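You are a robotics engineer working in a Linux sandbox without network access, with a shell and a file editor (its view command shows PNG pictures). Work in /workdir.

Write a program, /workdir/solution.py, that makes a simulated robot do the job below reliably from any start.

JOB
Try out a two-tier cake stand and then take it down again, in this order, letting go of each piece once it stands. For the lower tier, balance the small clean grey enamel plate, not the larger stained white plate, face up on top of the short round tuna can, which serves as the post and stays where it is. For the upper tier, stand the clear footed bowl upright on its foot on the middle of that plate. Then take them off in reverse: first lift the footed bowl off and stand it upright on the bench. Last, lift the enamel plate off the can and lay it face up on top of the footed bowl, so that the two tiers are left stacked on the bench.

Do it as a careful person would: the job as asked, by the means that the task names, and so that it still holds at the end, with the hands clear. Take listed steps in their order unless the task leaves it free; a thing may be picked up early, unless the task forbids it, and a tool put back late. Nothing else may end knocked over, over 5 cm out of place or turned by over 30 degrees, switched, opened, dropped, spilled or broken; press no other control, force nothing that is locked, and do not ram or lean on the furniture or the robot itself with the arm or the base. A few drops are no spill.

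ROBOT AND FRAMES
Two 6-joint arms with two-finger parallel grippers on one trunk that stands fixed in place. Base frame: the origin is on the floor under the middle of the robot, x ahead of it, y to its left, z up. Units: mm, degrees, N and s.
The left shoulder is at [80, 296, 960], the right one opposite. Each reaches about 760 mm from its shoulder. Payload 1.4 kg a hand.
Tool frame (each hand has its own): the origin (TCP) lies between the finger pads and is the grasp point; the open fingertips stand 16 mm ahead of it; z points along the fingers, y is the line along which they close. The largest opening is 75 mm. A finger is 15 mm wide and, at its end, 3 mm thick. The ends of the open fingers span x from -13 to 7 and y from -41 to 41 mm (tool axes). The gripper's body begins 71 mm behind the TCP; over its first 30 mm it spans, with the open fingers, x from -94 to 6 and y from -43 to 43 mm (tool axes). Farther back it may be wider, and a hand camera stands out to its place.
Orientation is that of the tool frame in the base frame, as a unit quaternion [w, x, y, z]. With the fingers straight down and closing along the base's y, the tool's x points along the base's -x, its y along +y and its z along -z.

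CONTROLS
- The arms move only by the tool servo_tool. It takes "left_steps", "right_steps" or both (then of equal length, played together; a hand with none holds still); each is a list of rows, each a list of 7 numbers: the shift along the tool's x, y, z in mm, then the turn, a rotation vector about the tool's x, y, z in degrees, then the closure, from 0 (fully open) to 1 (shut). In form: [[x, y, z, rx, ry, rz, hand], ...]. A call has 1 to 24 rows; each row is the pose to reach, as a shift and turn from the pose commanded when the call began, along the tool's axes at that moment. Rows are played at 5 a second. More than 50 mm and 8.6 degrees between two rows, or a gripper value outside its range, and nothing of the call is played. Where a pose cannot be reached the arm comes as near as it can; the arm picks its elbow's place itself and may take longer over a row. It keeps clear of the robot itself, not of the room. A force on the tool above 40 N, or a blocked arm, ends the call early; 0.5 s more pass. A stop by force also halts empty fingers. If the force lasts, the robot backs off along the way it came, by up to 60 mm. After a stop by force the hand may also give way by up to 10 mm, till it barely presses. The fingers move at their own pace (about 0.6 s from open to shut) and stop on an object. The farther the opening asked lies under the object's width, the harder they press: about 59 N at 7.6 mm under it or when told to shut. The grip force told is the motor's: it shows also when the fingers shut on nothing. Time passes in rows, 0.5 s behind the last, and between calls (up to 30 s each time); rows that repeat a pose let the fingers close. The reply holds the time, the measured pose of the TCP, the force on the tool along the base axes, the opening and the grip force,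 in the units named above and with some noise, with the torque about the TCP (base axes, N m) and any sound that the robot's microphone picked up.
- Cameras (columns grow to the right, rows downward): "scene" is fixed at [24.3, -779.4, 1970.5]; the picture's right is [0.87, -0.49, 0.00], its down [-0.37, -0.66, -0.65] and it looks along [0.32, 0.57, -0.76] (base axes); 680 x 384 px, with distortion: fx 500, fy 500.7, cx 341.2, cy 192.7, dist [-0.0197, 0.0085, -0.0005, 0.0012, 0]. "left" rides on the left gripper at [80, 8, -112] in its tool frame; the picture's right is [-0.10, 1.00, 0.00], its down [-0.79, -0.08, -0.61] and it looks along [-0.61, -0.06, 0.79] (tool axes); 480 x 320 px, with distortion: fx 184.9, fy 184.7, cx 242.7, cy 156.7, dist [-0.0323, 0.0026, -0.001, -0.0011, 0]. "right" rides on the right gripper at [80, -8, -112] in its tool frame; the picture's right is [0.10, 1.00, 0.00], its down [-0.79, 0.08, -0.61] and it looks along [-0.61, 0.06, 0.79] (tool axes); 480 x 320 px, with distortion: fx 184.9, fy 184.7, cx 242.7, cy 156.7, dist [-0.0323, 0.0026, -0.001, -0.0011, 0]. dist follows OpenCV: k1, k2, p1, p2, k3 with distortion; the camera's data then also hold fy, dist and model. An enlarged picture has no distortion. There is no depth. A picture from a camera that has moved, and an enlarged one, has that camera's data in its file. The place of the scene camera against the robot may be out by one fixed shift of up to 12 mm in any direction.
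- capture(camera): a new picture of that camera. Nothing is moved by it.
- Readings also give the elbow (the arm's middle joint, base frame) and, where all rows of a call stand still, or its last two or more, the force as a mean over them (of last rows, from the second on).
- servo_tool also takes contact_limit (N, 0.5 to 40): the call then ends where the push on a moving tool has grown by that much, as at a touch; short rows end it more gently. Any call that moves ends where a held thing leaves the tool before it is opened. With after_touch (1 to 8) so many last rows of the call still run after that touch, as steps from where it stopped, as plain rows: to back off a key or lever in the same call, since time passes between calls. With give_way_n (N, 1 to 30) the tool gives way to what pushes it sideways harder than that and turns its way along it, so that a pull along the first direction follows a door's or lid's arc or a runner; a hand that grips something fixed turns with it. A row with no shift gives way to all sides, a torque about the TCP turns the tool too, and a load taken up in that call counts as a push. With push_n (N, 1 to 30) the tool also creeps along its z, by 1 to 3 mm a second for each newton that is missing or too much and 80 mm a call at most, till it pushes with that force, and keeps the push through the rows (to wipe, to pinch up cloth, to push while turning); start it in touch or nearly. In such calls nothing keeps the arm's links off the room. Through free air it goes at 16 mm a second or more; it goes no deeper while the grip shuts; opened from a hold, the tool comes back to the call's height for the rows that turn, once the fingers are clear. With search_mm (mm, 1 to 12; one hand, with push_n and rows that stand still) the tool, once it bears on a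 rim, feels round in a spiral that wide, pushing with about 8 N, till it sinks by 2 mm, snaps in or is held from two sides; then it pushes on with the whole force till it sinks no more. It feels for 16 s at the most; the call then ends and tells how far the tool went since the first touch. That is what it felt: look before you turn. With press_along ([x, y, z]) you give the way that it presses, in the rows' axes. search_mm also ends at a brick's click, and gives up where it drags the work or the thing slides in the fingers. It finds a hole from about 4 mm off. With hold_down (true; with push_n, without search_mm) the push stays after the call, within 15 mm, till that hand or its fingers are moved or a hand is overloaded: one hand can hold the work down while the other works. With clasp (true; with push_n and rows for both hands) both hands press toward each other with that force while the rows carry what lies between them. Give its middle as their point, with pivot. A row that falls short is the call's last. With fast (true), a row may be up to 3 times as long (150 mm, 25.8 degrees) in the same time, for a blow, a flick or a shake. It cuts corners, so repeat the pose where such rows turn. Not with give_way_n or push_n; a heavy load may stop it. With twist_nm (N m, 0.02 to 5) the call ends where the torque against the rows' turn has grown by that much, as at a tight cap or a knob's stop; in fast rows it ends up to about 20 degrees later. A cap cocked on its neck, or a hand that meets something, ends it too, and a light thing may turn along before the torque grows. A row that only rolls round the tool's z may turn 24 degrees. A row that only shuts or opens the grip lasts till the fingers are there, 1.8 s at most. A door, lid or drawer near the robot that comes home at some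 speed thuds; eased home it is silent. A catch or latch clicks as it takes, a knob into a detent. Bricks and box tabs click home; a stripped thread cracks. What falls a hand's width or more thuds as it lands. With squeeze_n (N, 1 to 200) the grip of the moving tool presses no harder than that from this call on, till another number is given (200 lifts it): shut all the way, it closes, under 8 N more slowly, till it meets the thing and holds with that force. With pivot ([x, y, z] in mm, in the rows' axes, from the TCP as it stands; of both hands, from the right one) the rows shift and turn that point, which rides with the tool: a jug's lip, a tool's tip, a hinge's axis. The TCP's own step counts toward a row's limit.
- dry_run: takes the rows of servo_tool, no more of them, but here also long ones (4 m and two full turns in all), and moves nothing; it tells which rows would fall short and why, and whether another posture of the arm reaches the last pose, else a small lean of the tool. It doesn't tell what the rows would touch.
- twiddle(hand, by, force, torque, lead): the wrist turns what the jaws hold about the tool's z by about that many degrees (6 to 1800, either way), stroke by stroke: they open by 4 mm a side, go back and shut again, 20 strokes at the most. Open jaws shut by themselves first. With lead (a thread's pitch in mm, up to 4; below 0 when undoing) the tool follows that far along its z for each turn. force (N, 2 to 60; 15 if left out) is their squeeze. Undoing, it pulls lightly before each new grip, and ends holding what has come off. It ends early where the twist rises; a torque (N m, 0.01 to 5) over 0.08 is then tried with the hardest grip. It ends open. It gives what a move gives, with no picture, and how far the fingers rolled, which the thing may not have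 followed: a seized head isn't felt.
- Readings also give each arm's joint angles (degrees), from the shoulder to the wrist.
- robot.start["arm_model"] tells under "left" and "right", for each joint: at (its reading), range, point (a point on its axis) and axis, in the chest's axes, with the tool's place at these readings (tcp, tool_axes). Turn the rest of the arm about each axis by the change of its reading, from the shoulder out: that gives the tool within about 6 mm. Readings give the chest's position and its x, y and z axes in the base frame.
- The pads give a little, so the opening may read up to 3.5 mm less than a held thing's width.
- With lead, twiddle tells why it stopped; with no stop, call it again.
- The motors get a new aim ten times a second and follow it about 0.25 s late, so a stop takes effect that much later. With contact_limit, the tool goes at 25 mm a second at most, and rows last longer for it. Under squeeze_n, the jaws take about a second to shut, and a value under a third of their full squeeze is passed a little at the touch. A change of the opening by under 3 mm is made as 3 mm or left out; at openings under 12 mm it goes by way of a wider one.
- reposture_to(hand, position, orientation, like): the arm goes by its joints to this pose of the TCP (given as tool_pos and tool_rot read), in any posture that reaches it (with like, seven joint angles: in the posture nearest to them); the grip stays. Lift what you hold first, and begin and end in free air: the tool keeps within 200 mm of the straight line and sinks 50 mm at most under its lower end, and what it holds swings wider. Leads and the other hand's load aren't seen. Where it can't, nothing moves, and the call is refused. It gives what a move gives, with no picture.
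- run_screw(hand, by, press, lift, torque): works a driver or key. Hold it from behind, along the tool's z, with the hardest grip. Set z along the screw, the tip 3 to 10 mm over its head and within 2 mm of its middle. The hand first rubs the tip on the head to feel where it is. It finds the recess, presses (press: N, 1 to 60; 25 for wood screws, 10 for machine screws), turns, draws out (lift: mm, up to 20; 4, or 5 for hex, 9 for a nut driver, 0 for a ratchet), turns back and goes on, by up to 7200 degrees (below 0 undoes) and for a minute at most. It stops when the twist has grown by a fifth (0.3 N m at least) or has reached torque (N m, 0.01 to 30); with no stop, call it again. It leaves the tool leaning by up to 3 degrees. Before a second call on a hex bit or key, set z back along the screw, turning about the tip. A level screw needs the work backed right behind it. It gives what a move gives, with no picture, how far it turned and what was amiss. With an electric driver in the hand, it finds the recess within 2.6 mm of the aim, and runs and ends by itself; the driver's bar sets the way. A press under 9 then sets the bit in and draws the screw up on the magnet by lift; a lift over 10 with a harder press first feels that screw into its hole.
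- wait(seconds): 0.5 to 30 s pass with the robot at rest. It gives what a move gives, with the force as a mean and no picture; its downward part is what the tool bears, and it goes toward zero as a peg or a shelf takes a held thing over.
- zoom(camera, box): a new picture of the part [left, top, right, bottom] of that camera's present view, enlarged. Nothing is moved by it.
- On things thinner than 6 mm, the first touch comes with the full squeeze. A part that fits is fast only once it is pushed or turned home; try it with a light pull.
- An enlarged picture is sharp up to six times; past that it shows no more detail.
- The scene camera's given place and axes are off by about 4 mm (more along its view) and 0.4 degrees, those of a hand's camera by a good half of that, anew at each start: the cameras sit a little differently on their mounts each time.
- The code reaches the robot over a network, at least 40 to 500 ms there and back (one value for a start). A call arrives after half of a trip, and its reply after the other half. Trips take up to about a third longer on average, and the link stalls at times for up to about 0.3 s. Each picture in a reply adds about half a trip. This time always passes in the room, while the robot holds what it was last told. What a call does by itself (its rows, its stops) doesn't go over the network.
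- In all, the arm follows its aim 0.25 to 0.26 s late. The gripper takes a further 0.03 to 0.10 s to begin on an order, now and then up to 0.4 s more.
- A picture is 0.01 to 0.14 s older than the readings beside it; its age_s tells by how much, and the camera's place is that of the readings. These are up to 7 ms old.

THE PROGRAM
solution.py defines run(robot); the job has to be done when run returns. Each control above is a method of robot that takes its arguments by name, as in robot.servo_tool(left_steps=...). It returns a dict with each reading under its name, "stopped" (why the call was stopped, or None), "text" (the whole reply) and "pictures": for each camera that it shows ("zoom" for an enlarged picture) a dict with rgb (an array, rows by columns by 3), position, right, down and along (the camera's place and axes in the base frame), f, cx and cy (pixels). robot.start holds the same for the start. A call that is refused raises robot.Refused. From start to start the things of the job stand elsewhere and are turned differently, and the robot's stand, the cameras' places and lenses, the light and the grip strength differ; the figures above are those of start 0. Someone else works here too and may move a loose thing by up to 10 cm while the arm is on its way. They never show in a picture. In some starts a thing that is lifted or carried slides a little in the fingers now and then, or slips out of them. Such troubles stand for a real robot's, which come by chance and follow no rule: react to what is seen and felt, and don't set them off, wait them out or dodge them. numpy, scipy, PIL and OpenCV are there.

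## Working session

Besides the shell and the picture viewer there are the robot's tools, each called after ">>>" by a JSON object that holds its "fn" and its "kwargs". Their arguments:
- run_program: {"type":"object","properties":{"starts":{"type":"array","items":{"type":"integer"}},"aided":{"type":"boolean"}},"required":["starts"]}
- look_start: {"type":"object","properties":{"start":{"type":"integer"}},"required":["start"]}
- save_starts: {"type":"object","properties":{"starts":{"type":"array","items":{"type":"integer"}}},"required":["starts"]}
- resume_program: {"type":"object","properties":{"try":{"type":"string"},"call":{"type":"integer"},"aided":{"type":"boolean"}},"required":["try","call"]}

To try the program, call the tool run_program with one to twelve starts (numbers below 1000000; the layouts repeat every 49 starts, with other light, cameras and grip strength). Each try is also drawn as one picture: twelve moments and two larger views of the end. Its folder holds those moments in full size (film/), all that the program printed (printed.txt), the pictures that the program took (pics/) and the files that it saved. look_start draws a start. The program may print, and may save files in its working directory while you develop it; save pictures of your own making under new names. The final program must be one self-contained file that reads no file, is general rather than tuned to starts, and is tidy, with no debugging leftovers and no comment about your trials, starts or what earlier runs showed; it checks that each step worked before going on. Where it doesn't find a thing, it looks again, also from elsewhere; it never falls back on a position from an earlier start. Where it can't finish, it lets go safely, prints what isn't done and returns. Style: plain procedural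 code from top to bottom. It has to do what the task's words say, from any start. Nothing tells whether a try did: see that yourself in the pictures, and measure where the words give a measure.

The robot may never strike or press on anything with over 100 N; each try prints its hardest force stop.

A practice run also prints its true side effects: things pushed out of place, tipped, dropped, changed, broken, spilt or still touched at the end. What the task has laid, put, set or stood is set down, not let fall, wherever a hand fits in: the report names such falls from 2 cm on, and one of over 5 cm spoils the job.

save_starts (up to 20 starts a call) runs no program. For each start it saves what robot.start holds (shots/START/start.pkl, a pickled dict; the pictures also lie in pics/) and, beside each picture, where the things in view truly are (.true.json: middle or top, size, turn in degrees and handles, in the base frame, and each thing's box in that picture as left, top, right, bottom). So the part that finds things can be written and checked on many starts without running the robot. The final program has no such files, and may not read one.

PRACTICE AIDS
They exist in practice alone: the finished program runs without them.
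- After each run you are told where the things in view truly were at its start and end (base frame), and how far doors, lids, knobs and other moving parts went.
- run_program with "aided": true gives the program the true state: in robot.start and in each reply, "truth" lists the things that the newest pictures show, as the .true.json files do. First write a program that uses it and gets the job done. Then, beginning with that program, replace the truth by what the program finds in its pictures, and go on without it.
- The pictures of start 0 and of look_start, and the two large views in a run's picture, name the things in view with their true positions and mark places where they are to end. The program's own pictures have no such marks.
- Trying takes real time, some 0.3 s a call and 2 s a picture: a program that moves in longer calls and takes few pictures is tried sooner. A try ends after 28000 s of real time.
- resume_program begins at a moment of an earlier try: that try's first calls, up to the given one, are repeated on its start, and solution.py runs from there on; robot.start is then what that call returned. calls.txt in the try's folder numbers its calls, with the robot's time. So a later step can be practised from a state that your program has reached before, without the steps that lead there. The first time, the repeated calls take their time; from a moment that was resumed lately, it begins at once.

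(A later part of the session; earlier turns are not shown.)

```bash
cd /workdir && cat src/c_*.py src/d_*.py
```

```text
# ---------------------------------------------------------------- moving

def take_readings(reply):
    state.reading.update({key: value for key, value in reply.items() if key.startswith(tuple(SIDE))})
    return reply


def measured(hand):
    w, x, y, z = state.reading[hand + "_tool_rot"]
    return np.array(state.reading[hand + "_tool_pos"], float), Rotation.from_quat([x, y, z, w]).as_matrix()


def opening(hand):
    return state.reading[hand + "_width"]


def balls_of(hand, pose=None):
    return arm_at(hand, joints_for(hand, *(pose or measured(hand))))[2]


def within_reach(hand, poses):
    """The nearest poses that the joints allow; the tool leans a little where the wrist is at its limit."""
    points, rots = map(np.array, zip(*poses))
    near, leaning = points, rots
    for _ in range(4):
        near, leaning, _ = arm_at(hand, nearest_joints(hand, points, leaning))
    if np.linalg.norm(near - points, axis=1).max() > 50 or np.abs(turn_between(rots, leaning)).max() > np.radians(12):
        raise Trouble(f"the {hand} hand cannot reach that far")
    return list(zip(near, leaning))


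def send(hand, poses):
    """Command the poses, one a row, and keep track of the commanded pose."""
    poses = within_reach(hand, poses + poses[-1:])
    for first in range(0, len(poses), 24):
        p0, rot0 = state.command[hand]
        part = poses[first:first + 24]
        rows = [[*map(float, rot0.T @ (p - p0)), *map(float, np.degrees(rot0.T @ turn_between(rot0, rot))),
                 state.closure[hand]] for p, rot in part]
        try:
            reply = take_readings(state.robot.servo_tool(**{hand + "_steps": rows}))
        except state.robot.Refused as refusal:
            raise Trouble(f"a move of the {hand} hand was refused: {refusal}") from None
        state.command[hand] = part[-1]
        if reply["stopped"] or np.linalg.norm(part[-1][0] - measured(hand)[0]) > 45:
            state.command[hand] = measured(hand)
            raise Trouble(f"the {hand} hand was stopped: {reply['stopped'] or 'it fell short'}")


def set_opening(hand, width):
    state.closure[hand] = float(1 - width / 75)
    send(hand, [state.command[hand]] * 2)


def eased(length, step):
    """Shares of a way, one a row, that begin and end slowly."""
    rows = int(1.5 * length / step) + 1
    share = np.arange(1, rows + 1) / rows
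    return share * share * (3 - 2 * share)


def glide(hand, p, rot, step=25):
    """Move the commanded pose in a straight line."""
    p0, rot0 = state.command[hand]
    swing = turn_between(rot0, rot)
    length = max(np.linalg.norm(p - p0), 250 * np.linalg.norm(swing))
    send(hand, [(p0 + share * (p - p0), turn(share * swing) @ rot0) for share in eased(length, step)])


def shift(hand, by, step=25):
    p, rot = state.command[hand]
    glide(hand, p + by, rot, step)


def reach(hand, p, rot, step=20, tries=3):
    """Move in a straight line until the measured pose is there, making up for sag and friction."""
    for _ in range(tries):
        (p_now, rot_now), (p_told, rot_told) = measured(hand), state.command[hand]
        glide(hand, p + np.clip(p_told - p_now, -14, [14, 14, 30]), rot_told @ rot_now.T @ rot, step)
        if np.linalg.norm(measured(hand)[0] - p) < 1.5:
            break


def travel(hand, p, rot):
    """Take an empty hand to a pose by the first route that is clear, or else by the clearest."""
    def joints(pose, lift=0):
        return nearest_joints(hand, pose[0] + lift * UP, pose[1])

    start, end, rest = state.command[hand], (p, rot), rest_pose(hand)
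    if np.linalg.norm(start[0] - p) < 3:
        return
    state.closure[hand] = NEARLY_SHUT
    vias = [[]]
    for lift in (70, 150):
        vias += [[joints(start, lift)], [joints(end, lift)], [joints(start, lift), joints(end, lift)]]
    vias += [[joints(rest)], [joints(start, 90), joints(rest), joints(end, 90)]]
    routes = []
    for via in vias:
        corners = [joints_for(hand, *start), *via, joints(end)]
        route = []
        for a, b in zip(corners, corners[1:]):
            points, rots, _ = arm_at(hand, np.linspace(a, b, 21))
            fastest = max(np.linalg.norm(np.diff(points, axis=0), axis=1).max(),
                          320 * np.linalg.norm(turn_between(rots[:-1], rots[1:]), axis=1).max())
            route += [a + share * (b - a) for share in eased(20 * fastest, 44)]
        points, rots, balls = arm_at(hand, np.array(route))
        gaps = clearance(balls, standing(), [balls_of(OTHER[hand])])
        routes.append((gaps.min(), list(zip(points, rots))))
        if gaps.min() >= min(45, gaps[0], gaps[-1]) - 4:
            break
    gap, route = max(routes, key=lambda r: r[0])
    if gap < min(0, gaps[0] - 10):
        raise Trouble(f"there is no clear way for the {hand} hand")
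    send(hand, route)


def lower_till_it_rests(hand, most):
    """Lower the hand in small steps until it stays behind its command, then take the pressure off."""
    heights = [measured(hand)[0][2]]
    for _ in range(int(most / 4) + 3):
        shift(hand, -4 * UP)
        heights.append(measured(hand)[0][2])
        lag = heights[-1] - state.command[hand][0][2]
        if len(heights) > 3 and heights[-4] - heights[-1] < 4.5 and lag > 6:
            shift(hand, (lag - 2) * UP)
            return
    raise Trouble(f"the {hand} hand met no support")


def camera_mount(hand):
    """The camera's place and its right, down and along axes, in the tool frame."""
    s = SIDE[hand]
    return np.array([80.0, 8 * s, -112]), unit([[-0.10 * s, 1, 0], [-0.79, -0.08 * s, -0.61], [-0.61, -0.06 * s, 0.79]])


def camera_pose(hand, place, bearing, slope):
    """The tool pose that puts the camera at a place, with the fingers pointing along bearing and slope."""
    rot = tool_axes(sloped(bearing, slope), heading(bearing + 90))
    return np.array(place, float) - rot @ camera_mount(hand)[0], rot


def rest_pose(hand):
    return camera_pose(hand, [110, 380 * SIDE[hand], 1190], 25 * SIDE[hand], 45)


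def park(hand):
    travel(hand, *rest_pose(hand))


def leave_start(hand):
    """Draw a hand back and up that starts out low in front of the bench."""
    low = BENCH + 95 - measured(hand)[0][2]
    if low > 0:
        shift(hand, np.array([-65, 0, 0.25 * low]), 40)
        shift(hand, 0.75 * low * UP, 40)


# ---------------------------------------------------------------- seeing

def project(picture, points):
    local = (points - picture["position"]) @ np.array([picture["right"], picture["down"], picture["along"]]).T
    depth = np.maximum(local[..., 2], 1.0)
    x, y = local[..., 0] / depth, local[..., 1] / depth
    if "dist" in picture:
        k1, k2, p1, p2, _ = picture["dist"]
        r2 = np.minimum(x * x + y * y, 4)
        scale = 1 + r2 * (k1 + r2 * k2)
        x, y = x * scale + 2 * p1 * x * y + p2 * (r2 + 2 * x * x), y * scale + p1 * (r2 + 2 * y * y) + 2 * p2 * x * y
    return picture["cx"] + picture["f"] * x, picture["cy"] + picture.get("fy", picture["f"]) * y


def hide(picture, points):
    """Mark the pixels that something opaque with these corners covers."""
    corners = cv2.convexHull(np.column_stack(project(picture, points)).astype(np.int32))
    cv2.fillConvexPoly(picture["hidden"], corners, 1)
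    cv2.polylines(picture["hidden"], [corners], True, 1, 7)


def mark_hidden(picture, camera, size):
    """Mark the edge of a picture as hidden, and the hand that the camera rides on."""
    picture["hidden"] = np.pad(np.zeros(np.subtract(size, 6), np.uint8), 3, constant_values=1)
    if camera in SIDE:
        p, rot = measured(camera)
        finger = [(8, -1, 17), (8, 4, 17), (-14, -1, 17), (-14, 4, 17), (8, -1, -68), (8, 21, -55), (8, 21, -68),
                  (-90, -1, -60), (-90, 21, -60)]
        parts = [[(x, y, z) for x in (7, -94) for y in (43, -43) for z in (-68, -100)]]
        parts += [[(x, side * (opening(camera) / 2 + y), z) for x, y, z in finger] for side in (1, -1)]
        for part in parts:
            hide(picture, p + np.array(part) @ rot.T)


def view_from(camera):
    """The data of a camera where it is now."""
    view = dict(state.robot.start["pictures"][camera])
    if camera in SIDE:
        p, rot = measured(camera)
        place, axes = camera_mount(camera)
        view.update(zip(("right", "down", "along"), axes @ rot.T), position=p + rot @ place)
    mark_hidden(view, camera, view["rgb"].shape[:2])
    return view


def in_sight(picture, points):
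    """Which points the picture can show."""
    u, v = project(picture, points)
    rows, columns = picture["hidden"].shape
    return picture["hidden"][np.clip(v, 0, rows - 1).astype(int), np.clip(u, 0, columns - 1).astype(int)] == 0


def edge_maps(rgb, hidden):
    """Edge strength (0 to 1) for each edge direction, against the local contrast, at three sharpnesses."""
    image = np.log(rgb.astype(np.float32) + 25)
    y, x = np.mgrid[-7:8, -7:8].astype(np.float32)
    strength = []
    for a in np.arange(EDGE_DIRECTIONS) * np.pi / EDGE_DIRECTIONS:
        along, across = x * np.cos(a) + y * np.sin(a), y * np.cos(a) - x * np.sin(a)
        kernel = across * np.exp(-across ** 2 / 1.62 - along ** 2 / 18)
        strength.append(np.sqrt((cv2.filter2D(image, -1, kernel / np.abs(kernel).sum()) ** 2).mean(2)))
    strength = np.array(strength)
    usual = cv2.GaussianBlur(strength.mean(0), (0, 0), 3) + 2 * np.percentile(strength, 25) + 0.0005
    edges = np.maximum(strength - 0.7 * np.roll(strength, EDGE_DIRECTIONS // 2, 0), 0) / usual
    edges = np.tanh((edges / 2) ** 2).astype(np.float32)
    edges[:, hidden > 0] = 0.15
    maps = [np.array([cv2.GaussianBlur(e, (0, 0), 0.6) for e in edges])]
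    edges = np.maximum(edges, 0.8 * np.maximum(np.roll(edges, 1, 0), np.roll(edges, -1, 0)))
    for radius in (1, 3):
        disc = cv2.getStructuringElement(cv2.MORPH_ELLIPSE, (2 * radius + 1, 2 * radius + 1))
        maps.append(np.array([cv2.GaussianBlur(cv2.dilate(e, disc), (0, 0), 0.4 + 0.5 * radius) for e in edges]))
    return maps


def take_picture(camera, around=None):
    """A picture with its edges, enlarged around some points if they are given."""
    if around is None:
        picture = take_readings(state.robot.capture(camera=camera))["pictures"][camera]
    else:
        view = view_from(camera)
        rows, columns = view["hidden"].shape
        u, v = project(view, around)
        u, v = np.clip(u, 0, columns), np.clip(v, 0, rows)
        finest = 2 * 80 * view["f"] / (PIXELS_PER_MM * np.linalg.norm(around.mean(0) - view["position"]))
        half = int(np.clip(max(np.ptp(u) / 3, np.ptp(v) / 2, finest), 28, 160)) // 2
        u = int(np.clip((u.min() + u.max()) / 2, 3 * half, columns - 3 * half))
        v = int(np.clip((v.min() + v.max()) / 2, 2 * half, rows - 2 * half))
        reply = state.robot.zoom(camera=camera, box=[u - 3 * half, v - 2 * half, u + 3 * half, v + 2 * half])
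        picture = take_readings(reply)["pictures"]["zoom"]
    picture = {key: np.array(value) if isinstance(value, list) else value for key, value in picture.items()}
    mark_hidden(picture, camera, picture["rgb"].shape[:2])
    return dict(picture, camera=camera, edges=edge_maps(picture["rgb"], picture["hidden"]))


def hull_points(thing, base, axis=UP, margin=0):
    """Points on a cylinder around a thing."""
    shape = SHAPES[thing]
    ring = [(shape.radius + margin) * heading(bearing) for bearing in range(0, 360, 30)]
    points = [point + z * UP for z in (-margin, shape.height + margin) for point in ring]
    return base + np.array(points) @ tilt_onto(UP, axis).T


def outline(thing, bases, axes, eye):
    """Points and tangents of a thing's edges as seen from the eye, for many poses at once."""
    shape = SHAPES[thing]
    high = ((eye - bases) * axes).sum(1, keepdims=True)
    toward = eye - bases - high * axes
    far = np.linalg.norm(toward, axis=1, keepdims=True)
    parts = []
    for radius, z, roundness, first, last, count in shape.rings:
        t = np.radians(first + (last - first) * (np.arange(count) + 0.5) / count)
        t = np.r_[t, -t] + 0 * far
        out, up = far * np.cos(t) - radius, high - z
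        graze = np.arctan2(up, out) - np.arccos(np.clip(abs(roundness) / np.hypot(out, up), 0, 1)) * np.sign(roundness)
        r = radius + abs(roundness) * np.cos(graze)
        parts.append((r * np.cos(t), r * np.sin(t), z + abs(roundness) * np.sin(graze), -np.sin(t), np.cos(t), 0 * t))
    for r0, z0, r1, z1 in shape.flanks:
        z, flare = np.arange(z0 + 2, z1, 4), (r1 - r0) / (z1 - z0)
        r = r0 + flare * (z - z0)
        graze = np.arccos(np.clip((r + flare * (high - z)) / far, -1, 1))
        for t in (graze, -graze):
            parts.append((r * np.cos(t), r * np.sin(t), z + 0 * t, flare * np.cos(t), flare * np.sin(t), 1 + 0 * t))
    values = np.stack([np.concatenate(column, 1) for column in zip(*parts)], -1)
    frame = np.stack([toward / far, np.cross(axes, toward / far), axes], 1)
    return bases[:, None] + values[..., :3] @ frame, values[..., 3:] @ frame


def outline_pixels(picture, thing, bases, axes):
    """Column, row and edge direction of each outline point, for many poses at once."""
    points, tangents = outline(thing, bases, axes, picture["position"])
    (u, v), (u_next, v_next) = project(picture, points), project(picture, points + 0.5 * tangents)
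    direction = np.round(np.arctan2(v_next - v, u_next - u) * EDGE_DIRECTIONS / np.pi).astype(int) % EDGE_DIRECTIONS
    rows, columns = picture["hidden"].shape
    return np.clip(u, 0, columns - 1.001), np.clip(v, 0, rows - 1.001), direction


def edge_support(picture, thing, bases, axes, blur):
    """For each pose and outline point, how much of an edge the picture has there."""
    u, v, direction = outline_pixels(picture, thing, bases, axes)
    rows, columns = picture["hidden"].shape
    index = (direction * rows + v.astype(int)) * columns + u.astype(int)
    u, v, edges = u % 1, v % 1, picture["edges"][blur].ravel()
    return ((edges[index] * (1 - u) + edges[index + 1] * u) * (1 - v)
            + (edges[index + columns] * (1 - u) + edges[index + columns + 1] * u) * v)


def best_slides(picture, thing, bases, axes, counts, reach):
    """For each pose, the slide in the picture (in units of reach pixels) that puts its outline best on edges."""
    stride = int(np.ceil(reach / 15))
    pad = stride * int(np.ceil(reach / stride))
    edges = np.pad(picture["edges"][2], ((0, 0), (pad, pad), (pad, pad)), constant_values=0.15)
    windows = sliding_window_view(edges, (2 * pad + 1, 2 * pad + 1), (1, 2))[..., ::stride, ::stride]
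    slides = np.mgrid[-pad:pad + 1:stride, -pad:pad + 1:stride].reshape(2, -1).T[:, ::-1] / reach
    pixels = np.round(outline_pixels(picture, thing, bases, axes)).astype(int)[..., counts]
    return slides[[windows[direction, v, u].sum(0).argmax() for u, v, direction in np.swapaxes(pixels, 0, 1)]]


def visible(picture, thing, base, axis):
    """Which points of a thing's outline the picture can show."""
    return in_sight(picture, outline(thing, base[None], axis[None], picture["position"])[0][0])


def fit(picture, thing, base, axis, spread, tilt, height=None):
    """The pose near a guess (spread in mm, tilt in degrees) whose outline lies best on the edges.

    The camera leans more than its readings tell, so the thing's own axis has to show which way is up.
    """
    random = np.random.default_rng(0)
    middle, slant = 0.6 * SHAPES[thing].height, state.axis[thing] - UP
    ray = base + middle * axis - picture["position"]
    depth = np.dot(ray, picture["along"])
    moves = spread * np.array([picture["right"], picture["down"], unit(ray)])
    leans = tilt_onto(UP, axis)[:, :2].T * np.radians(tilt)
    counts = visible(picture, thing, base, axis) | (spread > 6)

    def poses(x):
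        axes = unit(axis + x[:, 3:] @ leans)
        return base + x[:, :3] @ moves + middle * (axis - axes), axes

    def heights(bases, axes):
        return picture["position"][2] + ((bases - picture["position"]) * unit(axes - slant)).sum(1)

    def score(x, blur):
        bases, axes = poses(x)
        support = edge_support(picture, thing, bases, axes, blur) @ counts / max(counts.sum(), 25)
        off = 0 if height is None else (heights(bases, axes) - height) / 6.5
        return support - 0.008 * ((x ** 2).sum(1) + 3 * np.log1p(off ** 2 / 3))

    reach = 2.5 * spread * picture["f"] / max(depth, 60)
    trials = random.normal(size=(int(np.clip(reach * SHAPES[thing].radius / 8, 100, 600)), 5)) * [0, 0, 1, 1, 1]
    trials[:, :2] = 2.5 * best_slides(picture, thing, *poses(trials), counts, reach)
    seeds, results = [], []
    for x in trials[np.argsort(-score(trials, 2))]:
        if len(seeds) < 5 and all(np.linalg.norm(x - seed) > 0.7 for seed in seeds):
            seeds.append(x)
    for mean in seeds:
        cover = np.diag([0.1, 0.1, 0.25, 0.25, 0.25]) ** 2
        for blur in [2] * 2 + [1] * 6 + [0] * 8:
            trials = np.vstack([mean, random.multivariate_normal(mean, cover, 150)])
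            best = trials[np.argsort(-score(trials, blur))[:20]]
            cover = 0.3 * cover + 0.7 * (best - mean).T @ (best - mean) / len(best)
            mean = best.mean(0)
        results.append(mean)
    results = np.array(results)
    bases, axes = poses(results[[np.argmax(score(results, 0))]])
    seen = visible(picture, thing, bases[0], axes[0])
    least = (0.6 if spread > 6 else 0.25) * len(seen)
    support = edge_support(picture, thing, bases, axes, 0)[0] @ seen / max(seen.sum(), least)
    return SimpleNamespace(thing=thing, camera=picture["camera"], eye=picture["position"], base=bases[0], axis=axes[0],
                           up=unit(axes[0] - slant), height=heights(bases, axes)[0], share=seen.mean(), score=support)


def at_height(seen, height):
    """Whether a seen thing can stand at a height; a hand that leans more than it reads is also farther off."""
    lean = angle_between(seen.up, UP)
    return lean < 18 and abs(seen.height - height) < 16 + 2.2 * lean


def look(hand, thing, base, axis, spread, height):
    """Enlarge the place where a thing should stand and fit it there; None if it is not seen."""
    picture = take_picture(hand, hull_points(thing, base, axis, 10 + 0.8 * spread))
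    seen = fit(picture, thing, base, axis, spread, spread / 4, height)
    behind_glass = state.held and thing == "plate"
    return seen if seen.score > SHAPES[thing].sure - 0.06 * bool(behind_glass) and at_height(seen, height) else None


def likely_places(picture, thing, middle, extent):
    """The best bases and axes for a thing that stands around a place, for any pitch of the camera."""
    eye = picture["position"]
    rays = np.mgrid[-extent[0]:extent[0]:8, -extent[1]:extent[1]:8, :1].reshape(3, -1).T + middle - eye
    rays = rays[np.linalg.norm(rays[:, :2], axis=1) < 620]
    if not len(rays):
        return []
    pitches = turn(np.radians(np.linspace(-7.5, 7.5, 7))[:, None] * heading(bearing_of(picture["along"]) + 90))
    poses = np.concatenate([np.stack([eye + rays @ m.T, m @ state.axis[thing] + 0 * rays], 1) for m in pitches])
    return best_poses(picture, thing, poses, 40)


def best_poses(picture, thing, poses, apart):
    """Of many bases and axes, the few that lie best on the edges and are some way apart."""
    parts = np.array_split(poses, len(poses) // 2000 + 1)
    scores = np.concatenate([edge_support(picture, thing, part[:, 0], part[:, 1], 2).mean(1) for part in parts])
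    found = []
    for base, axis in poses[np.argsort(-scores)[:2000]]:
        if len(found) < 6 and all(np.linalg.norm(base - other) > apart for other, _ in found):
            found.append((base, axis))
    return found


def search(hand, thing, middle, extent=(130, 130)):
    """Find a thing that stands in a level ellipse around a place, rather near its middle, and note where it is."""
    def merit(seen):
        off = np.linalg.norm((true_place(seen, height) - middle)[:2] / extent) if seen else 1
        return seen.score - 0.15 * off ** 2 if off < 1 and at_height(seen, height) else 0

    picture, height, best = take_picture(hand), middle[2], None
    guesses = [fit(picture, thing, *pose, 18, 4.5, height) for pose in likely_places(picture, thing, middle, extent)]
    guesses = [(guess.base, guess.axis) for guess in sorted(filter(merit, guesses), key=merit, reverse=True)]
    for base, axis in guesses[:3] + [(middle, state.axis[thing])]:
        best = max(best, look(hand, thing, base, axis, 20, height), key=merit)
        if merit(best) > 1.2 * SHAPES[thing].sure:
            break
    if best:
        state.place[thing] = true_place(best, height)
    return best


def search_leaning_plate():
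    """A plate that has slid off the can leans on it, which only the scene camera is high enough to see well."""
    can = state.place["can"]
    picture = take_picture("scene", hull_points("plate", can, UP, 130))
    offsets = np.mgrid[-136:137:7, -136:137:7, :1].reshape(3, -1).T
    poses = [np.stack([can + offsets + 50 * np.sin(tilt) * UP, np.cos(tilt) * UP + np.sin(tilt) * unit(offsets)], 1)
             for tilt in np.radians(np.arange(4, 40, 4))]
    guesses = [fit(picture, "plate", *pose, 12, 5) for pose in best_poses(picture, "plate", np.vstack(poses), 20)]
    seen = max(guesses, key=lambda guess: guess.score)
    if seen.score < SHAPES["plate"].sure or flat_distance(seen.base, can) < 40:
        return None
    state.place["plate"] = np.r_[seen.base[:2], max(BENCH + 50 * np.hypot(*seen.axis[:2]), seen.base[2] - 10)]
    state.axis["plate"] = seen.axis
    return seen


def true_place(seen, height):
    """Where a seen thing stands, with the camera's error in pitch taken out by its known height."""
    ray = seen.base - seen.eye
    far = np.sqrt(max(np.dot(ray, ray) - (height - seen.eye[2]) ** 2, 0))
    return np.r_[(seen.eye + far * heading(bearing_of(ray)))[:2], height]


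def watch(thing, below, offset, axis=UP, spread=8):
    """Offset and axis of a thing from its support, near a guess, by the camera that has seen the support."""
    lean = tilt_onto(UP, below.axis)
    base, axis = below.base + lean @ offset, lean @ axis
    around = [hull_points(below.thing, below.base, below.axis, 8), hull_points(thing, base, axis, 1.5 * spread)]
    picture = take_picture(below.camera, np.vstack(around))
    above = fit(picture, thing, base, axis, spread, min(spread / 2, 4.5 if thing == "plate" else 7))
    if above.score < SHAPES[thing].sure:
        raise Trouble(f"the {thing} is not to be seen over the {below.thing}")
    if thing == "plate":
        hide(picture, np.vstack([hull_points("plate", above.base, above.axis)[12:], above.base - 22 * above.axis]))
    again = fit(picture, below.thing, below.base, below.axis, 3, 0.7)
    if again.share > 0.4 and again.score < 0.7 * SHAPES[below.thing].sure:
        raise Trouble(f"the {below.thing} is not where it was")
    return lean.T @ (above.base - below.base), lean.T @ above.axis
```

```bash
cd /workdir && cat src/e_*.py src/f_*.py
```

```text
# ---------------------------------------------------------------- planning

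def grip_poses(thing, base, grip, bearing, axis=UP):
    """Tool poses at a thing: pinching its rim, clear of it, and near and far to look at it.

    The fingers lie along a chord of the bowl's rim; they have to be square to it, or they jam half shut.
    """
    ahead = heading(bearing)
    if thing == "plate":
        rots = [tool_axes(sloped(bearing, grip.slope), grip.side * UP)] * 4
        pinch = PLATE_TOP * UP - 79 * ahead
        clear = pinch - 38 * rots[0][:, 2]
        places = [pinch, clear, clear, pinch - 45 * ahead + 90 * UP]
    else:
        out = bearing + 90 * grip.side
        wall = sloped(out, -82)
        rots = [tool_axes(ahead * np.cos(slope) - wall * np.sin(slope), grip.side * sloped(out, 8))
                for slope in np.radians([grip.slope] * 3 + [max(grip.slope, 42)])]
        half_chord = 11 / np.tan(np.radians(grip.slope)) + 8
        pinch = (87.3 - half_chord ** 2 / 350) * heading(out) + 157 * UP - 18 * wall + (half_chord - 12) * ahead
        clear = pinch + 48 * wall - 30 * ahead
        places = [pinch, clear, clear - (half_chord + 15) * ahead, clear - (half_chord + 80) * ahead + 10 * UP]
    lean = tilt_onto(UP, axis)
    return [(base + lean @ p, lean @ rot) for p, rot in zip(places, rots)]


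def carry_height(thing, start, goal):
    """The height of a thing's base at which it clears all that stands along its way."""
    way = np.linspace(start, goal, 20)
    tops = [base[2] + SHAPES[other].height for other, base in standing(thing)
            if min(flat_distance(base, point) for point in way) < SHAPES[other].radius + SHAPES[thing].radius - 15]
    return max([start[2], goal[2], *tops]) + 40


def bearing_merits(hand, thing, base, grip, height, dip=0, axis=UP):
    """For each of BEARINGS, how well the hand can take a thing as it stands, or leave it dipped away from the hand."""
    poses = []
    for bearing in BEARINGS:
        dipped = sloped(bearing, dip - 90)
        poses += grip_poses(thing, base, grip, bearing, dipped if dip else axis)[:2 if dip else 4]
        poses += grip_poses(thing, np.r_[base[:2], height], grip, bearing, dipped)[:1]
    things = [(other, place) for other, place in standing(thing) if flat_distance(place, base) > 60]
    merits = ease(hand, poses, things, (), BENCH - 50).reshape(len(BEARINGS), -1).min(1)
    if dip:
        merits = np.min([np.roll(merits, steps) for steps in range(-2, 3)], 0)
    return merits - 0.002 * np.abs(BEARINGS - bearing_of(base - arm_root(hand)))


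def plan_move(thing, start, goals, dip=0):
    """Choose the hand, grip and bearing for taking a thing so that it can be left at one of some goals, or None."""
    plans = []
    for goal, hand, side, slope in product(goals, SIDE, (1, -1), SHAPES[thing].slopes):
        grip, height = SimpleNamespace(side=side, slope=slope), carry_height(thing, start, goal)
        take, leave = np.meshgrid(bearing_merits(hand, thing, start, grip, height, axis=state.axis[thing]),
                                  bearing_merits(hand, thing, goal, grip, height, dip), indexing="ij")
        merit = np.minimum(take, leave) + 0.2 * (take + leave) - 0.001 * np.abs(BEARINGS[:, None] - BEARINGS)
        if thing == "bowl":
            merit += 0.2 * (BEARINGS[:, None] + 90 * side == state.last_pinch)
        bearings = BEARINGS[list(np.unravel_index(np.argmax(merit), merit.shape))]
        way = zip(np.linspace(np.r_[start[:2], height], np.r_[goal[:2], height], 6), np.linspace(*bearings, 6))
        poses = [grip_poses(thing, base, grip, bearing)[0] for base, bearing in way]
        worst = ease(hand, poses, [], (), BENCH - 50).min()
        if min(worst, np.minimum(take, leave).max()) > -0.15:
            merit = merit.max() + 0.2 * worst - SHAPES[thing].slopes[slope] - abs(goal[1]) / 1500
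            plans.append(SimpleNamespace(merit=merit, hand=hand, grip=grip, bearing=bearings[0],
                                         thing=thing, start=start, goal=goal, dip=dip, troubles=0))
    return max(plans, key=lambda plan: plan.merit, default=None)


def free_spots(thing):
    """Places on the front of the bench, where the things were found, that are clear of the other two."""
    spots = [np.array([state.row, y, BENCH]) for y in range(-360, 361, 30)]
    for other, place in standing(thing):
        apart = SHAPES[thing].radius + SHAPES[other].radius + 33
        spots = [spot for spot in spots if flat_distance(spot, place) > apart]
    if not spots:
        raise Trouble(f"there is no room on the bench for the {thing}")
    return spots


def plan_to_bench(thing):
    """A plan for standing a thing on a free spot, with the hand that holds it if one does."""
    plan, spots = state.held, free_spots(thing)
    if not plan:
        return plan_move(thing, state.place[thing], spots)
    merits = [min(bearing_merits(plan.hand, thing, spot, plan.grip, BENCH + 60).max(), 0.4)
              - flat_distance(spot, state.place[thing]) / 1000 for spot in spots]
    plan.goal, plan.dip = spots[np.argmax(merits)], 0
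    return plan


def plan_relay(thing, goal, dip):
    """The merit of the best way to a goal by way of a free spot, and the plan for its first half."""
    onward = [plan_move(thing, spot, [goal], dip) for spot in free_spots(thing)]
    relays = [(plan_move(thing, state.place[thing], [plan.start]), plan) for plan in onward if plan]
    merits = [(min(first.merit, second.merit), first) for first, second in relays if first]
    return max(merits, key=lambda pair: pair[0], default=(-np.inf, None))


def aimed_pose(hand, target, bearing, slope, distance, roll, aside):
    """The tool pose whose camera sees a target from a direction, in the part of the picture free of fingers."""
    ray = sloped(bearing, slope)
    rot = turn(np.radians(roll) * ray) @ tool_axes(ray, heading(bearing + 90)) @ turn(np.radians([aside, 0, 0]))
    rot = rot @ turn(np.radians([0, 14, 0]))
    return target - distance * ray - rot @ camera_mount(hand)[0], rot


def plan_watch(plan):
    """A pose, not yet tried in this step, from which the other hand's camera sees a thing come down on its support."""
    hand, high = OTHER[plan.hand], plan.hover
    target = plan.goal + SHAPES[plan.thing].height / 2 * UP
    dipped = sloped(plan.bearing, plan.dip - 90)
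    work = [state.command[plan.hand], *grip_poses(plan.thing, plan.goal, plan.grip, plan.bearing, dipped)[1::-1]]
    busy = [balls_of(plan.hand, pose) for pose in work]
    views = np.array([(bearing, slope, distance, roll, aside) for bearing in range(-120, 121, 15)
                      for slope in (22, 29, 36, 43) for distance in (300, 360, 430, 500)
                      for roll in (-80, -40, 0, 40, 80) for aside in (-22, 0, 22)], float)
    poses = [aimed_pose(hand, target, *view) for view in views]
    rays = np.array([sloped(*view[:2]) for view in views])
    blockers = [(ball, radius + 45) for ball, radius in zip(busy[-1], BALL_RADII) if flat_distance(ball, target) > 120]
    if "bowl" not in (plan.thing, plan.support):
        blockers.append((state.place["bowl"] + 100 * UP, 120))
    free = np.ones(len(views))
    for middle, radius in blockers:
        along = np.clip(rays @ (target - middle), 0, views[:, 2])
        free = np.minimum(free, (np.linalg.norm(target - along[:, None] * rays - middle, axis=1) - radius) / 60)
    points = np.vstack([hull_points(plan.thing, high), hull_points(plan.thing, plan.goal),
                        hull_points(plan.support, state.place[plan.support])])
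    p_now, rot_now = measured(hand)
    framed = in_sight(view_from(hand), np.array([p_now + (points - p) @ rot @ rot_now.T for p, rot in poses])).mean(1)
    eases = ease(hand, poses, standing(), busy)
    merits = (np.minimum(2 * eases, 1.2) + 0.6 * free + 1.5 * framed
              - np.abs(views[:, 1:4] - [29, 0, 0]) @ [0.02, 0.003, 0.001])
    eyes = target - views[:, 2:3] * rays
    for eye in state.watched_from:
        merits -= 0.6 * (np.linalg.norm(eyes - eye, axis=1) < 70)
    if plan.thing == "plate":
        to_eye = unit(eyes - high - 10 * UP)
        merits += 6 * np.minimum(np.minimum(to_eye[:, 2], to_eye @ dipped) - 0.3, 0)
    best = np.argmax(np.where(eases > 0, merits, -np.inf))
    if eases[best] <= 0:
        raise Trouble(f"the {hand} hand has nowhere to watch from")
    state.watched_from.append(eyes[best])
    return poses[best]


# ---------------------------------------------------------------- the parts of a move

def free_hands():
    return [hand for hand in SIDE if not state.held or state.held.hand != hand]


def look_around(thing):
    """Look for a thing near its last place, else all over the bench, from one viewpoint after another."""
    regions = [(UP, np.array([495, 0, BENCH]), (190, 700))]
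    side = -1 if thing == "bowl" else 1
    if thing in state.place:
        regions.insert(0, (state.axis[thing], state.place[thing]))
        side = state.place[thing][1]
    hands = sorted(free_hands(), key=lambda hand: -side * SIDE[hand])
    for (axis, *region), (place, bearing, slope), hand in product(regions, VIEWPOINTS, hands):
        state.axis[thing] = axis
        with suppress(Trouble):
            travel(hand, *camera_pose(hand, np.multiply(place, [1, SIDE[hand], 1]), bearing * SIDE[hand], slope))
            seen = search(hand, thing, *region)
            if seen:
                return seen
    return None


def locate(thing):
    """Find a thing; a plate that is neither on the can nor clear of it cannot lie level."""
    seen = look_around(thing)
    if thing == "plate" and "can" in state.place:
        if not seen or 50 < flat_distance(state.place["plate"], state.place["can"]) < 125:
            for hand in free_hands():
                park(hand)
            seen = search_leaning_plate() or seen
    if not seen:
        raise Trouble(f"the {thing} is nowhere to be seen")
    return seen


def sight(hand, thing):
    """Find a thing anew from where the hand is; it must not be far from its known place."""
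    place = state.place[thing]
    seen = search(hand, thing, place)
    if not seen or flat_distance(state.place[thing], place) > 70:
        raise Trouble(f"the {thing} is not where it was")
    return seen


def poses_at(plan, seen):
    """The base of a seen thing and the grip poses at it, as the hand must read them, given how it truly leans."""
    level, here = tilt_onto(seen.up, UP), measured(plan.hand)[0]
    base = here + level @ (seen.base - here)
    poses = grip_poses(plan.thing, base, plan.grip, plan.bearing, state.axis[plan.thing])
    return base, [(p, level.T @ rot) for p, rot in poses]


def look_again(plan, seen, stand_off):
    """Go to one of the grip poses and see the thing from there."""
    base, poses = poses_at(plan, seen)
    reach(plan.hand, *poses[stand_off], tries=2)
    here = measured(plan.hand)[0]
    seen = look(plan.hand, plan.thing, here + tilt_onto(UP, seen.up) @ (base - here), seen.axis, 6, seen.height)
    if not seen:
        raise Trouble(f"the {plan.thing} is not where it was")
    return seen


def take(plan):
    """Pinch a thing by its rim, unless it is held already; fingers that jam half shut are in too deep."""
    hand, thing = plan.hand, plan.thing
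    park(OTHER[hand])
    if state.held:
        return
    (pinch, _), _, _, far = grip_poses(thing, plan.start, plan.grip, plan.bearing, state.axis[thing])
    width = SHAPES[thing].opening if pinch[2] < BENCH + 40 else 45
    travel(hand, *far)
    set_opening(hand, width)
    seen = sight(hand, thing)
    if np.linalg.norm(poses_at(plan, seen)[1][3][0] - measured(hand)[0]) > 25:
        seen = look_again(plan, seen, 3)
    base, ((pinch, rot), clear, *_) = poses_at(plan, look_again(plan, seen, 2))
    reach(hand, *clear, tries=2)
    for p in (pinch, pinch + 5 * UP, pinch + 10 * UP):
        reach(hand, p, rot, step=12, tries=2)
        if np.linalg.norm(measured(hand)[0] - p) > 8:
            glide(hand, *clear, 12)
            raise Trouble(f"the {hand} hand does not get to the rim of the {thing}")
        set_opening(hand, 0)
        if opening(hand) < 14:
            break
        set_opening(hand, width)
    plan.lever, plan.axis = np.array([base - p, state.axis[thing]]) @ measured(hand)[1]
    state.held = plan
    check_grip(plan)
    state.axis[thing] = UP


def holds(hand):
    return 1 < opening(hand) < 14


def check_grip(plan):
    if not holds(plan.hand):
        raise Trouble(f"the {plan.thing} is not between the fingers")


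def held_base(plan):
    """Where the base of the held thing should be by the hand's reading."""
    p, rot = measured(plan.hand)
    return p + rot @ plan.lever


def held_axis(plan):
    return measured(plan.hand)[1] @ plan.axis


def hover(plan, height):
    """Raise or lower the held thing until its base is at a height, however the arm sags."""
    for _ in range(3):
        if abs(height - held_base(plan)[2]) > 6:
            shift(plan.hand, (height - held_base(plan)[2]) * UP, 15)
    state.place[plan.thing] = held_base(plan)
    check_grip(plan)


def carry(plan, goal):
    """Lift the held thing over what stands in the way, with room for it to slide, and take it over a goal."""
    hand, thing = plan.hand, plan.thing
    height = carry_height(thing, np.r_[held_base(plan)[:2], plan.start[2]], goal)
    merits = bearing_merits(hand, thing, goal, plan.grip, height, plan.dip) - 0.001 * np.abs(BEARINGS - plan.bearing)
    if merits.max() < -0.5:
        raise Trouble(f"the {hand} hand cannot take the {thing} that far")
    leaning = angle_between(held_axis(plan), UP) > 10
    hover(plan, min(held_base(plan)[2] + 55, height + 20) if leaning else height + 20)
    if angle_between(held_axis(plan), UP) > 3:
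        correct(plan, np.zeros(3), tilt_onto(held_axis(plan), UP))
        hover(plan, height + 20)
    p, rot = state.command[hand]
    lever, swing = rot @ plan.lever, np.radians(BEARINGS[np.argmax(merits)] - plan.bearing)
    way = (goal - p - lever) * [1, 1, 0]
    shares = eased(np.linalg.norm(way) + 150 * abs(swing), 28)
    send(hand, [(p + lever + s * way - turn(s * swing * UP) @ lever, turn(s * swing * UP) @ rot) for s in shares])
    plan.goal, plan.bearing, state.place[thing] = goal, plan.bearing + np.degrees(swing), held_base(plan)
    check_grip(plan)


def correct(plan, by, rotation):
    """Shift the held thing, and turn it about its base."""
    p, rot = measured(plan.hand)
    lever = rot @ plan.lever
    reach(plan.hand, p + by + lever - rotation @ lever, rotation @ rot, step=10, tries=2)
    check_grip(plan)


def align(plan, offset, axis, aim, aim_axis, within):
    """Bring the held thing from its offset and axis to those aimed at, a little lower at each look."""
    for _ in range(5):
        step = np.r_[aim[:2], max(aim[2], offset[2] - 35)]
        correct(plan, step - offset, tilt_onto(axis, aim_axis))
        offset, axis = watch(plan.thing, plan.below, step, aim_axis)
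        if max(flat_distance(offset, aim), abs(offset - aim)[2] / 2, angle_between(axis, aim_axis)) < within:
            break
    return offset, axis


def support_under(thing, base):
    """The thing on which another comes to stand at a place; None for the bench."""
    return next((other for other, place in standing(thing)
                 if (thing, other) in SEAT and place[2] < base[2] - 10 and flat_distance(place, base) < 45), None)


def let_go(plan, width):
    """Open the fingers and draw the hand back from the thing."""
    dipped = sloped(plan.bearing, plan.dip - 90)
    pinch, clear = [p for p, _ in grip_poses(plan.thing, np.zeros(3), plan.grip, plan.bearing, dipped)[:2]]
    (p, rot), base = measured(plan.hand), held_base(plan)
    support = support_under(plan.thing, base)
    base[2] = state.place[support][2] + SEAT[plan.thing, support] if support else BENCH
    state.held, state.place[plan.thing] = None, base
    set_opening(plan.hand, width)
    if plan.thing == "bowl":
        state.last_pinch = plan.bearing + 90 * plan.grip.side
    glide(plan.hand, p + clear - pinch, rot, 12)
    shift(plan.hand, 35 * UP)


def stand_on_bench(plan):
    if not plan:
        raise Trouble("no hand can reach far enough")
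    take(plan)
    carry(plan, plan.goal)
    hover(plan, BENCH + HOVER)
    lower_till_it_rests(plan.hand, 90)
    check_grip(plan)
    let_go(plan, SHAPES[plan.thing].opening)


def bring_over(thing, support, dip=0):
    """Take a thing and hold it over its support under the eye of the other hand; a low plate would hide the can."""
    goal = state.place[support] + SEAT[thing, support] * UP
    plan = state.held or plan_move(thing, state.place[thing], [goal], dip)
    if not state.held and (not plan or plan.merit < 0.2):
        merit, relay = plan_relay(thing, goal, dip)
        if not plan or merit > plan.merit + 0.5:
            stand_on_bench(relay)
            raise Trouble(f"the {thing} has to change hands on its way to the {support}")
    plan.support, plan.hover = support, state.place[support] + (SHAPES[support].height + HOVER) * UP
    take(plan)
    carry(plan, goal)
    hover(plan, plan.hover[2] + 80 * (support == "can"))
    travel(OTHER[plan.hand], *plan_watch(plan))
    plan.below = sight(OTHER[plan.hand], support)
    hover(plan, plan.hover[2])
    guess = held_base(plan) - (goal - SEAT[thing, support] * UP + state.place[support]) / 2 - 10 * UP
    return plan, *watch(thing, plan.below, guess, held_axis(plan), 20)


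# ---------------------------------------------------------------- the steps of the job

def plate_on_can():
    """The arm springs forward as the can takes the load, so the plate is aimed a little short.

    A resting plate that seems far too high or low shows that the can is nearer or farther than it looked;
    one that is a little high has its far edge on something else.
    """
    seat = SEAT["plate", "can"] * UP
    plan, offset, axis = bring_over("plate", "can")
    can = plan.below
    for short in (7, 12, 12):
        align(plan, offset, axis, seat + 18 * UP - short * heading(plan.bearing), UP, 3)
        lower_till_it_rests(plan.hand, 60)
        offset, axis = watch("plate", can, seat, UP, 10)
        gap = offset[2] - seat[2] - SHAPES["can"].radius * np.hypot(*axis[:2])
        if abs(gap) > 8:
            ray = can.base - can.eye
            slide = ray * gap / np.dot(ray, can.axis)
            can.base, offset = can.base + slide, offset - tilt_onto(can.axis, UP) @ slide
        if flat_distance(offset, seat) < 9 and not 4.5 < gap <= 8:
            release_on_seat(plan, offset, 14, 6)
            return
        shift(plan.hand, 32 * UP, 12)
        offset, axis = watch("plate", can, offset + 15 * UP)
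    raise Trouble("the plate does not come to rest on the middle of the can")


def bowl_on_plate():
    """A push on its rim would tip the bowl, so it is lowered only until the camera sees it seated.

    If it drifts aside on the last bit, it comes down anew from a little to the other side.
    """
    seat, drift = SEAT["bowl", "plate"] * UP, np.zeros(3)
    plan, offset, axis = bring_over("bowl", "plate")
    offset, axis = align(plan, offset, axis, seat + 27 * UP, UP, 5)
    for _ in range(4):
        above, axis = align(plan, offset, axis, seat + 7 * UP - drift, UP, 2.5)
        correct(plan, (seat[2] - 1 - above[2]) * UP, np.eye(3))
        offset, axis = watch("bowl", plan.below, seat, UP, 6)
        if np.linalg.norm(offset - seat) < 5:
            break
        drift = np.clip(offset - above, -6, 6) * [0.8, 0.8, 0]
    release_on_seat(plan, offset, 10, 7)


def note_on(thing, support, offset, axis):
    state.place[thing] = state.place[support] + np.r_[offset[:2], SEAT[thing, support]]
    state.axis[thing] = axis if angle_between(axis, UP) > 2.5 else UP


def release_on_seat(plan, offset, most_offset, most_tilt):
    """Let go of a thing that has come down on its support, and see that it stands in the middle and upright."""
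    thing, support = plan.thing, plan.support
    seat = SEAT[thing, support] * UP
    if offset[2] > seat[2] + 12 or flat_distance(offset, seat) > 1.5 * most_offset:
        raise Trouble(f"the {thing} has not come down on the {support}")
    let_go(plan, 45)
    offset, axis = watch(thing, plan.below, seat)
    note_on(thing, support, offset, axis)
    if flat_distance(offset, seat) > most_offset or angle_between(axis, UP) > most_tilt:
        raise Trouble(f"the {thing} does not stand well on the {support}")


def bowl_on_bench():
    stand_on_bench(plan_to_bench("bowl"))


def wedge(plan, offset, axis, bearing):
    """Turn the dipped plate to a bearing and lower it until it lodges in the mouth of the bowl."""
    swing, dipped = turn(np.radians(bearing - plan.bearing) * UP), sloped(bearing, DIP - 90)
    aim = 168 * UP - PLATE_TOP * dipped - 2 * heading(bearing)
    if bearing != plan.bearing:
        shift(plan.hand, 40 * UP, 10)
        offset, axis = watch("plate", plan.below, offset + 20 * UP, sloped(plan.bearing, DIP - 90))
        correct(plan, aim + 6 * UP - offset, swing)
        plan.bearing = bearing
        offset, axis = watch("plate", plan.below, aim + 6 * UP, dipped)
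    align(plan, offset, axis, aim, dipped, 2.5)
    lower_till_it_rests(plan.hand, 60)
    return watch("plate", plan.below, 148 * UP - PLATE_TOP * dipped, sloped(bearing, DIP - 93))


def plate_on_bowl():
    """Lay the plate into the mouth of the bowl, which is barely wider than the plate.

    The lower finger cannot follow it in, so the plate goes in far edge first, lodges, and is then pressed level.
    The mouth has flats: the near edge passes the rim best at the bearing where the plate lodges highest,
    which is found from three bearings a third of a flat apart.
    """
    plan, offset, axis = bring_over("plate", "bowl", DIP)
    first, dipped = plan.bearing, sloped(plan.bearing, DIP - 90)
    offset, axis = align(plan, offset, axis, 195 * UP - PLATE_TOP * dipped, dipped, 5)
    wave = 0
    for share in (0, 1 / 3, -1 / 3):
        offset, axis = wedge(plan, offset, axis, first + share * FLAT)
        wave += (offset + PLATE_TOP * axis)[2] * np.exp(2j * np.pi * share)
    best = first + FLAT * np.angle(wave) / (2 * np.pi)
    if abs(best - plan.bearing) > 1.5:
        offset, axis = wedge(plan, offset, axis, best)
    top = offset + PLATE_TOP * axis
    if not 132 < top[2] < 162 or flat_distance(top, np.zeros(3)) > 14:
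        raise Trouble("the plate has not lodged in the bowl")
    pinch = measured(plan.hand)
    let_go(plan, 14)
    press_level(plan, pinch, *watch("plate", plan.below, offset, axis))


def press_level(plan, pinch, offset, axis):
    """Press the high edge of the lodged plate down with shut fingers, until they rest on the bowl's rim."""
    set_opening(plan.hand, 0)
    for inward in (-4, -1, 2):
        reach(plan.hand, pinch[0] + 30 * UP + inward * heading(plan.bearing), pinch[1])
        lower_till_it_rests(plan.hand, 70)
        shift(plan.hand, 50 * UP)
        offset, axis = watch("plate", plan.below, (offset + 123 * UP) / 2, unit(axis + UP), 10)
        if angle_between(axis, UP) < 7.5:
            return
    print(f"The plate lies on the bowl, but leans by {angle_between(axis, UP):.0f} degrees.")


def stands_on(thing, support):
    seat = SEAT.get((thing, support))
    return seat is not None and abs(state.place[thing][2] - state.place[support][2] - seat) < 0.01


def survey(done):
    """Find the things that are not held, and tell how many steps stand as done.

    A thing on the plate or in the bowl may lean, so it is measured against that support.
    """
    if state.row is None:
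        for thing in SHAPES:
            locate(thing)
        state.row = min(np.median([place[0] for place in state.place.values()]), 490)
        return done
    held, below = state.held and state.held.thing, None
    for thing in sorted({"plate", "bowl"} - {held}, key=lambda name: (state.place[name][2], name)):
        if below and stands_on(thing, below.thing):
            with suppress(Trouble):
                note_on(thing, below.thing, *watch(thing, below, SEAT[thing, below.thing] * UP, UP, 12))
                continue
        below = locate(thing)
    if stands_on("plate", "can"):
        state.place["can"] = np.r_[state.place["plate"][:2], BENCH]
    elif done < 2:
        if angle_between(state.axis["plate"], UP) < 3:
            locate("can")
        done = 0
    return 4 if done == 3 and stands_on("plate", "bowl") else done


def recover():
    """After trouble: lift what is still held, and get the empty hands away from the things."""
    plan = state.held
    if plan and not holds(plan.hand):
        with suppress(Trouble):
            let_go(plan, SHAPES[plan.thing].opening)
    elif plan:
        plan.troubles += 1
        for by in (30 * UP, 20 * UP - 30 * heading(plan.bearing)):
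            with suppress(Trouble):
                shift(plan.hand, by, 12)
        state.place[plan.thing] = held_base(plan)
    for hand in free_hands() if state.place else ():
        if clearance(balls_of(hand), standing()) < 10:
            with suppress(Trouble):
                shift(hand, 45 * UP - 25 * measured(hand)[1][:, 2], 12)
        park(hand)


def begin(robot):
    state.robot, state.reading, state.place, state.watched_from = robot, {}, {}, []
    state.held = state.last_pinch = state.row = None
    state.axis = dict.fromkeys(SHAPES, UP)
    take_readings(robot.start)
    state.command = {hand: measured(hand) for hand in SIDE}
    state.closure = {hand: NEARLY_SHUT for hand in SIDE}
    for hand in SIDE:
        with suppress(Trouble):
            leave_start(hand)


def finish():
    """Set down whatever is still held and take both hands away."""
    for _ in range(3):
        with suppress(Trouble):
            recover()
            if not state.held:
                return
            stand_on_bench(plan_to_bench(state.held.thing))


def run(robot):
    steps = [("plate", "can", plate_on_can), ("bowl", "plate", bowl_on_plate),
             ("bowl", "bench", bowl_on_bench), ("plate", "bowl", plate_on_bowl)]
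    begin(robot)
    done = troubles = 0
    while done < len(steps) and troubles < 9:
        try:
            recover()
            done = survey(done)
            if done == len(steps):
                break
            thing, _, step = steps[done]
            if state.held and (state.held.thing != thing or state.held.troubles > 2) and step != bowl_on_bench:
                stand_on_bench(plan_to_bench(state.held.thing))
            else:
                step()
                done, state.watched_from = done + 1, []
        except (Trouble, robot.Refused) as trouble:
            print("Looking again, because", trouble)
            troubles += 1
    finish()
    for thing, support, _ in steps[done:]:
        print(f"Not done: the {thing} on the {support}")
```

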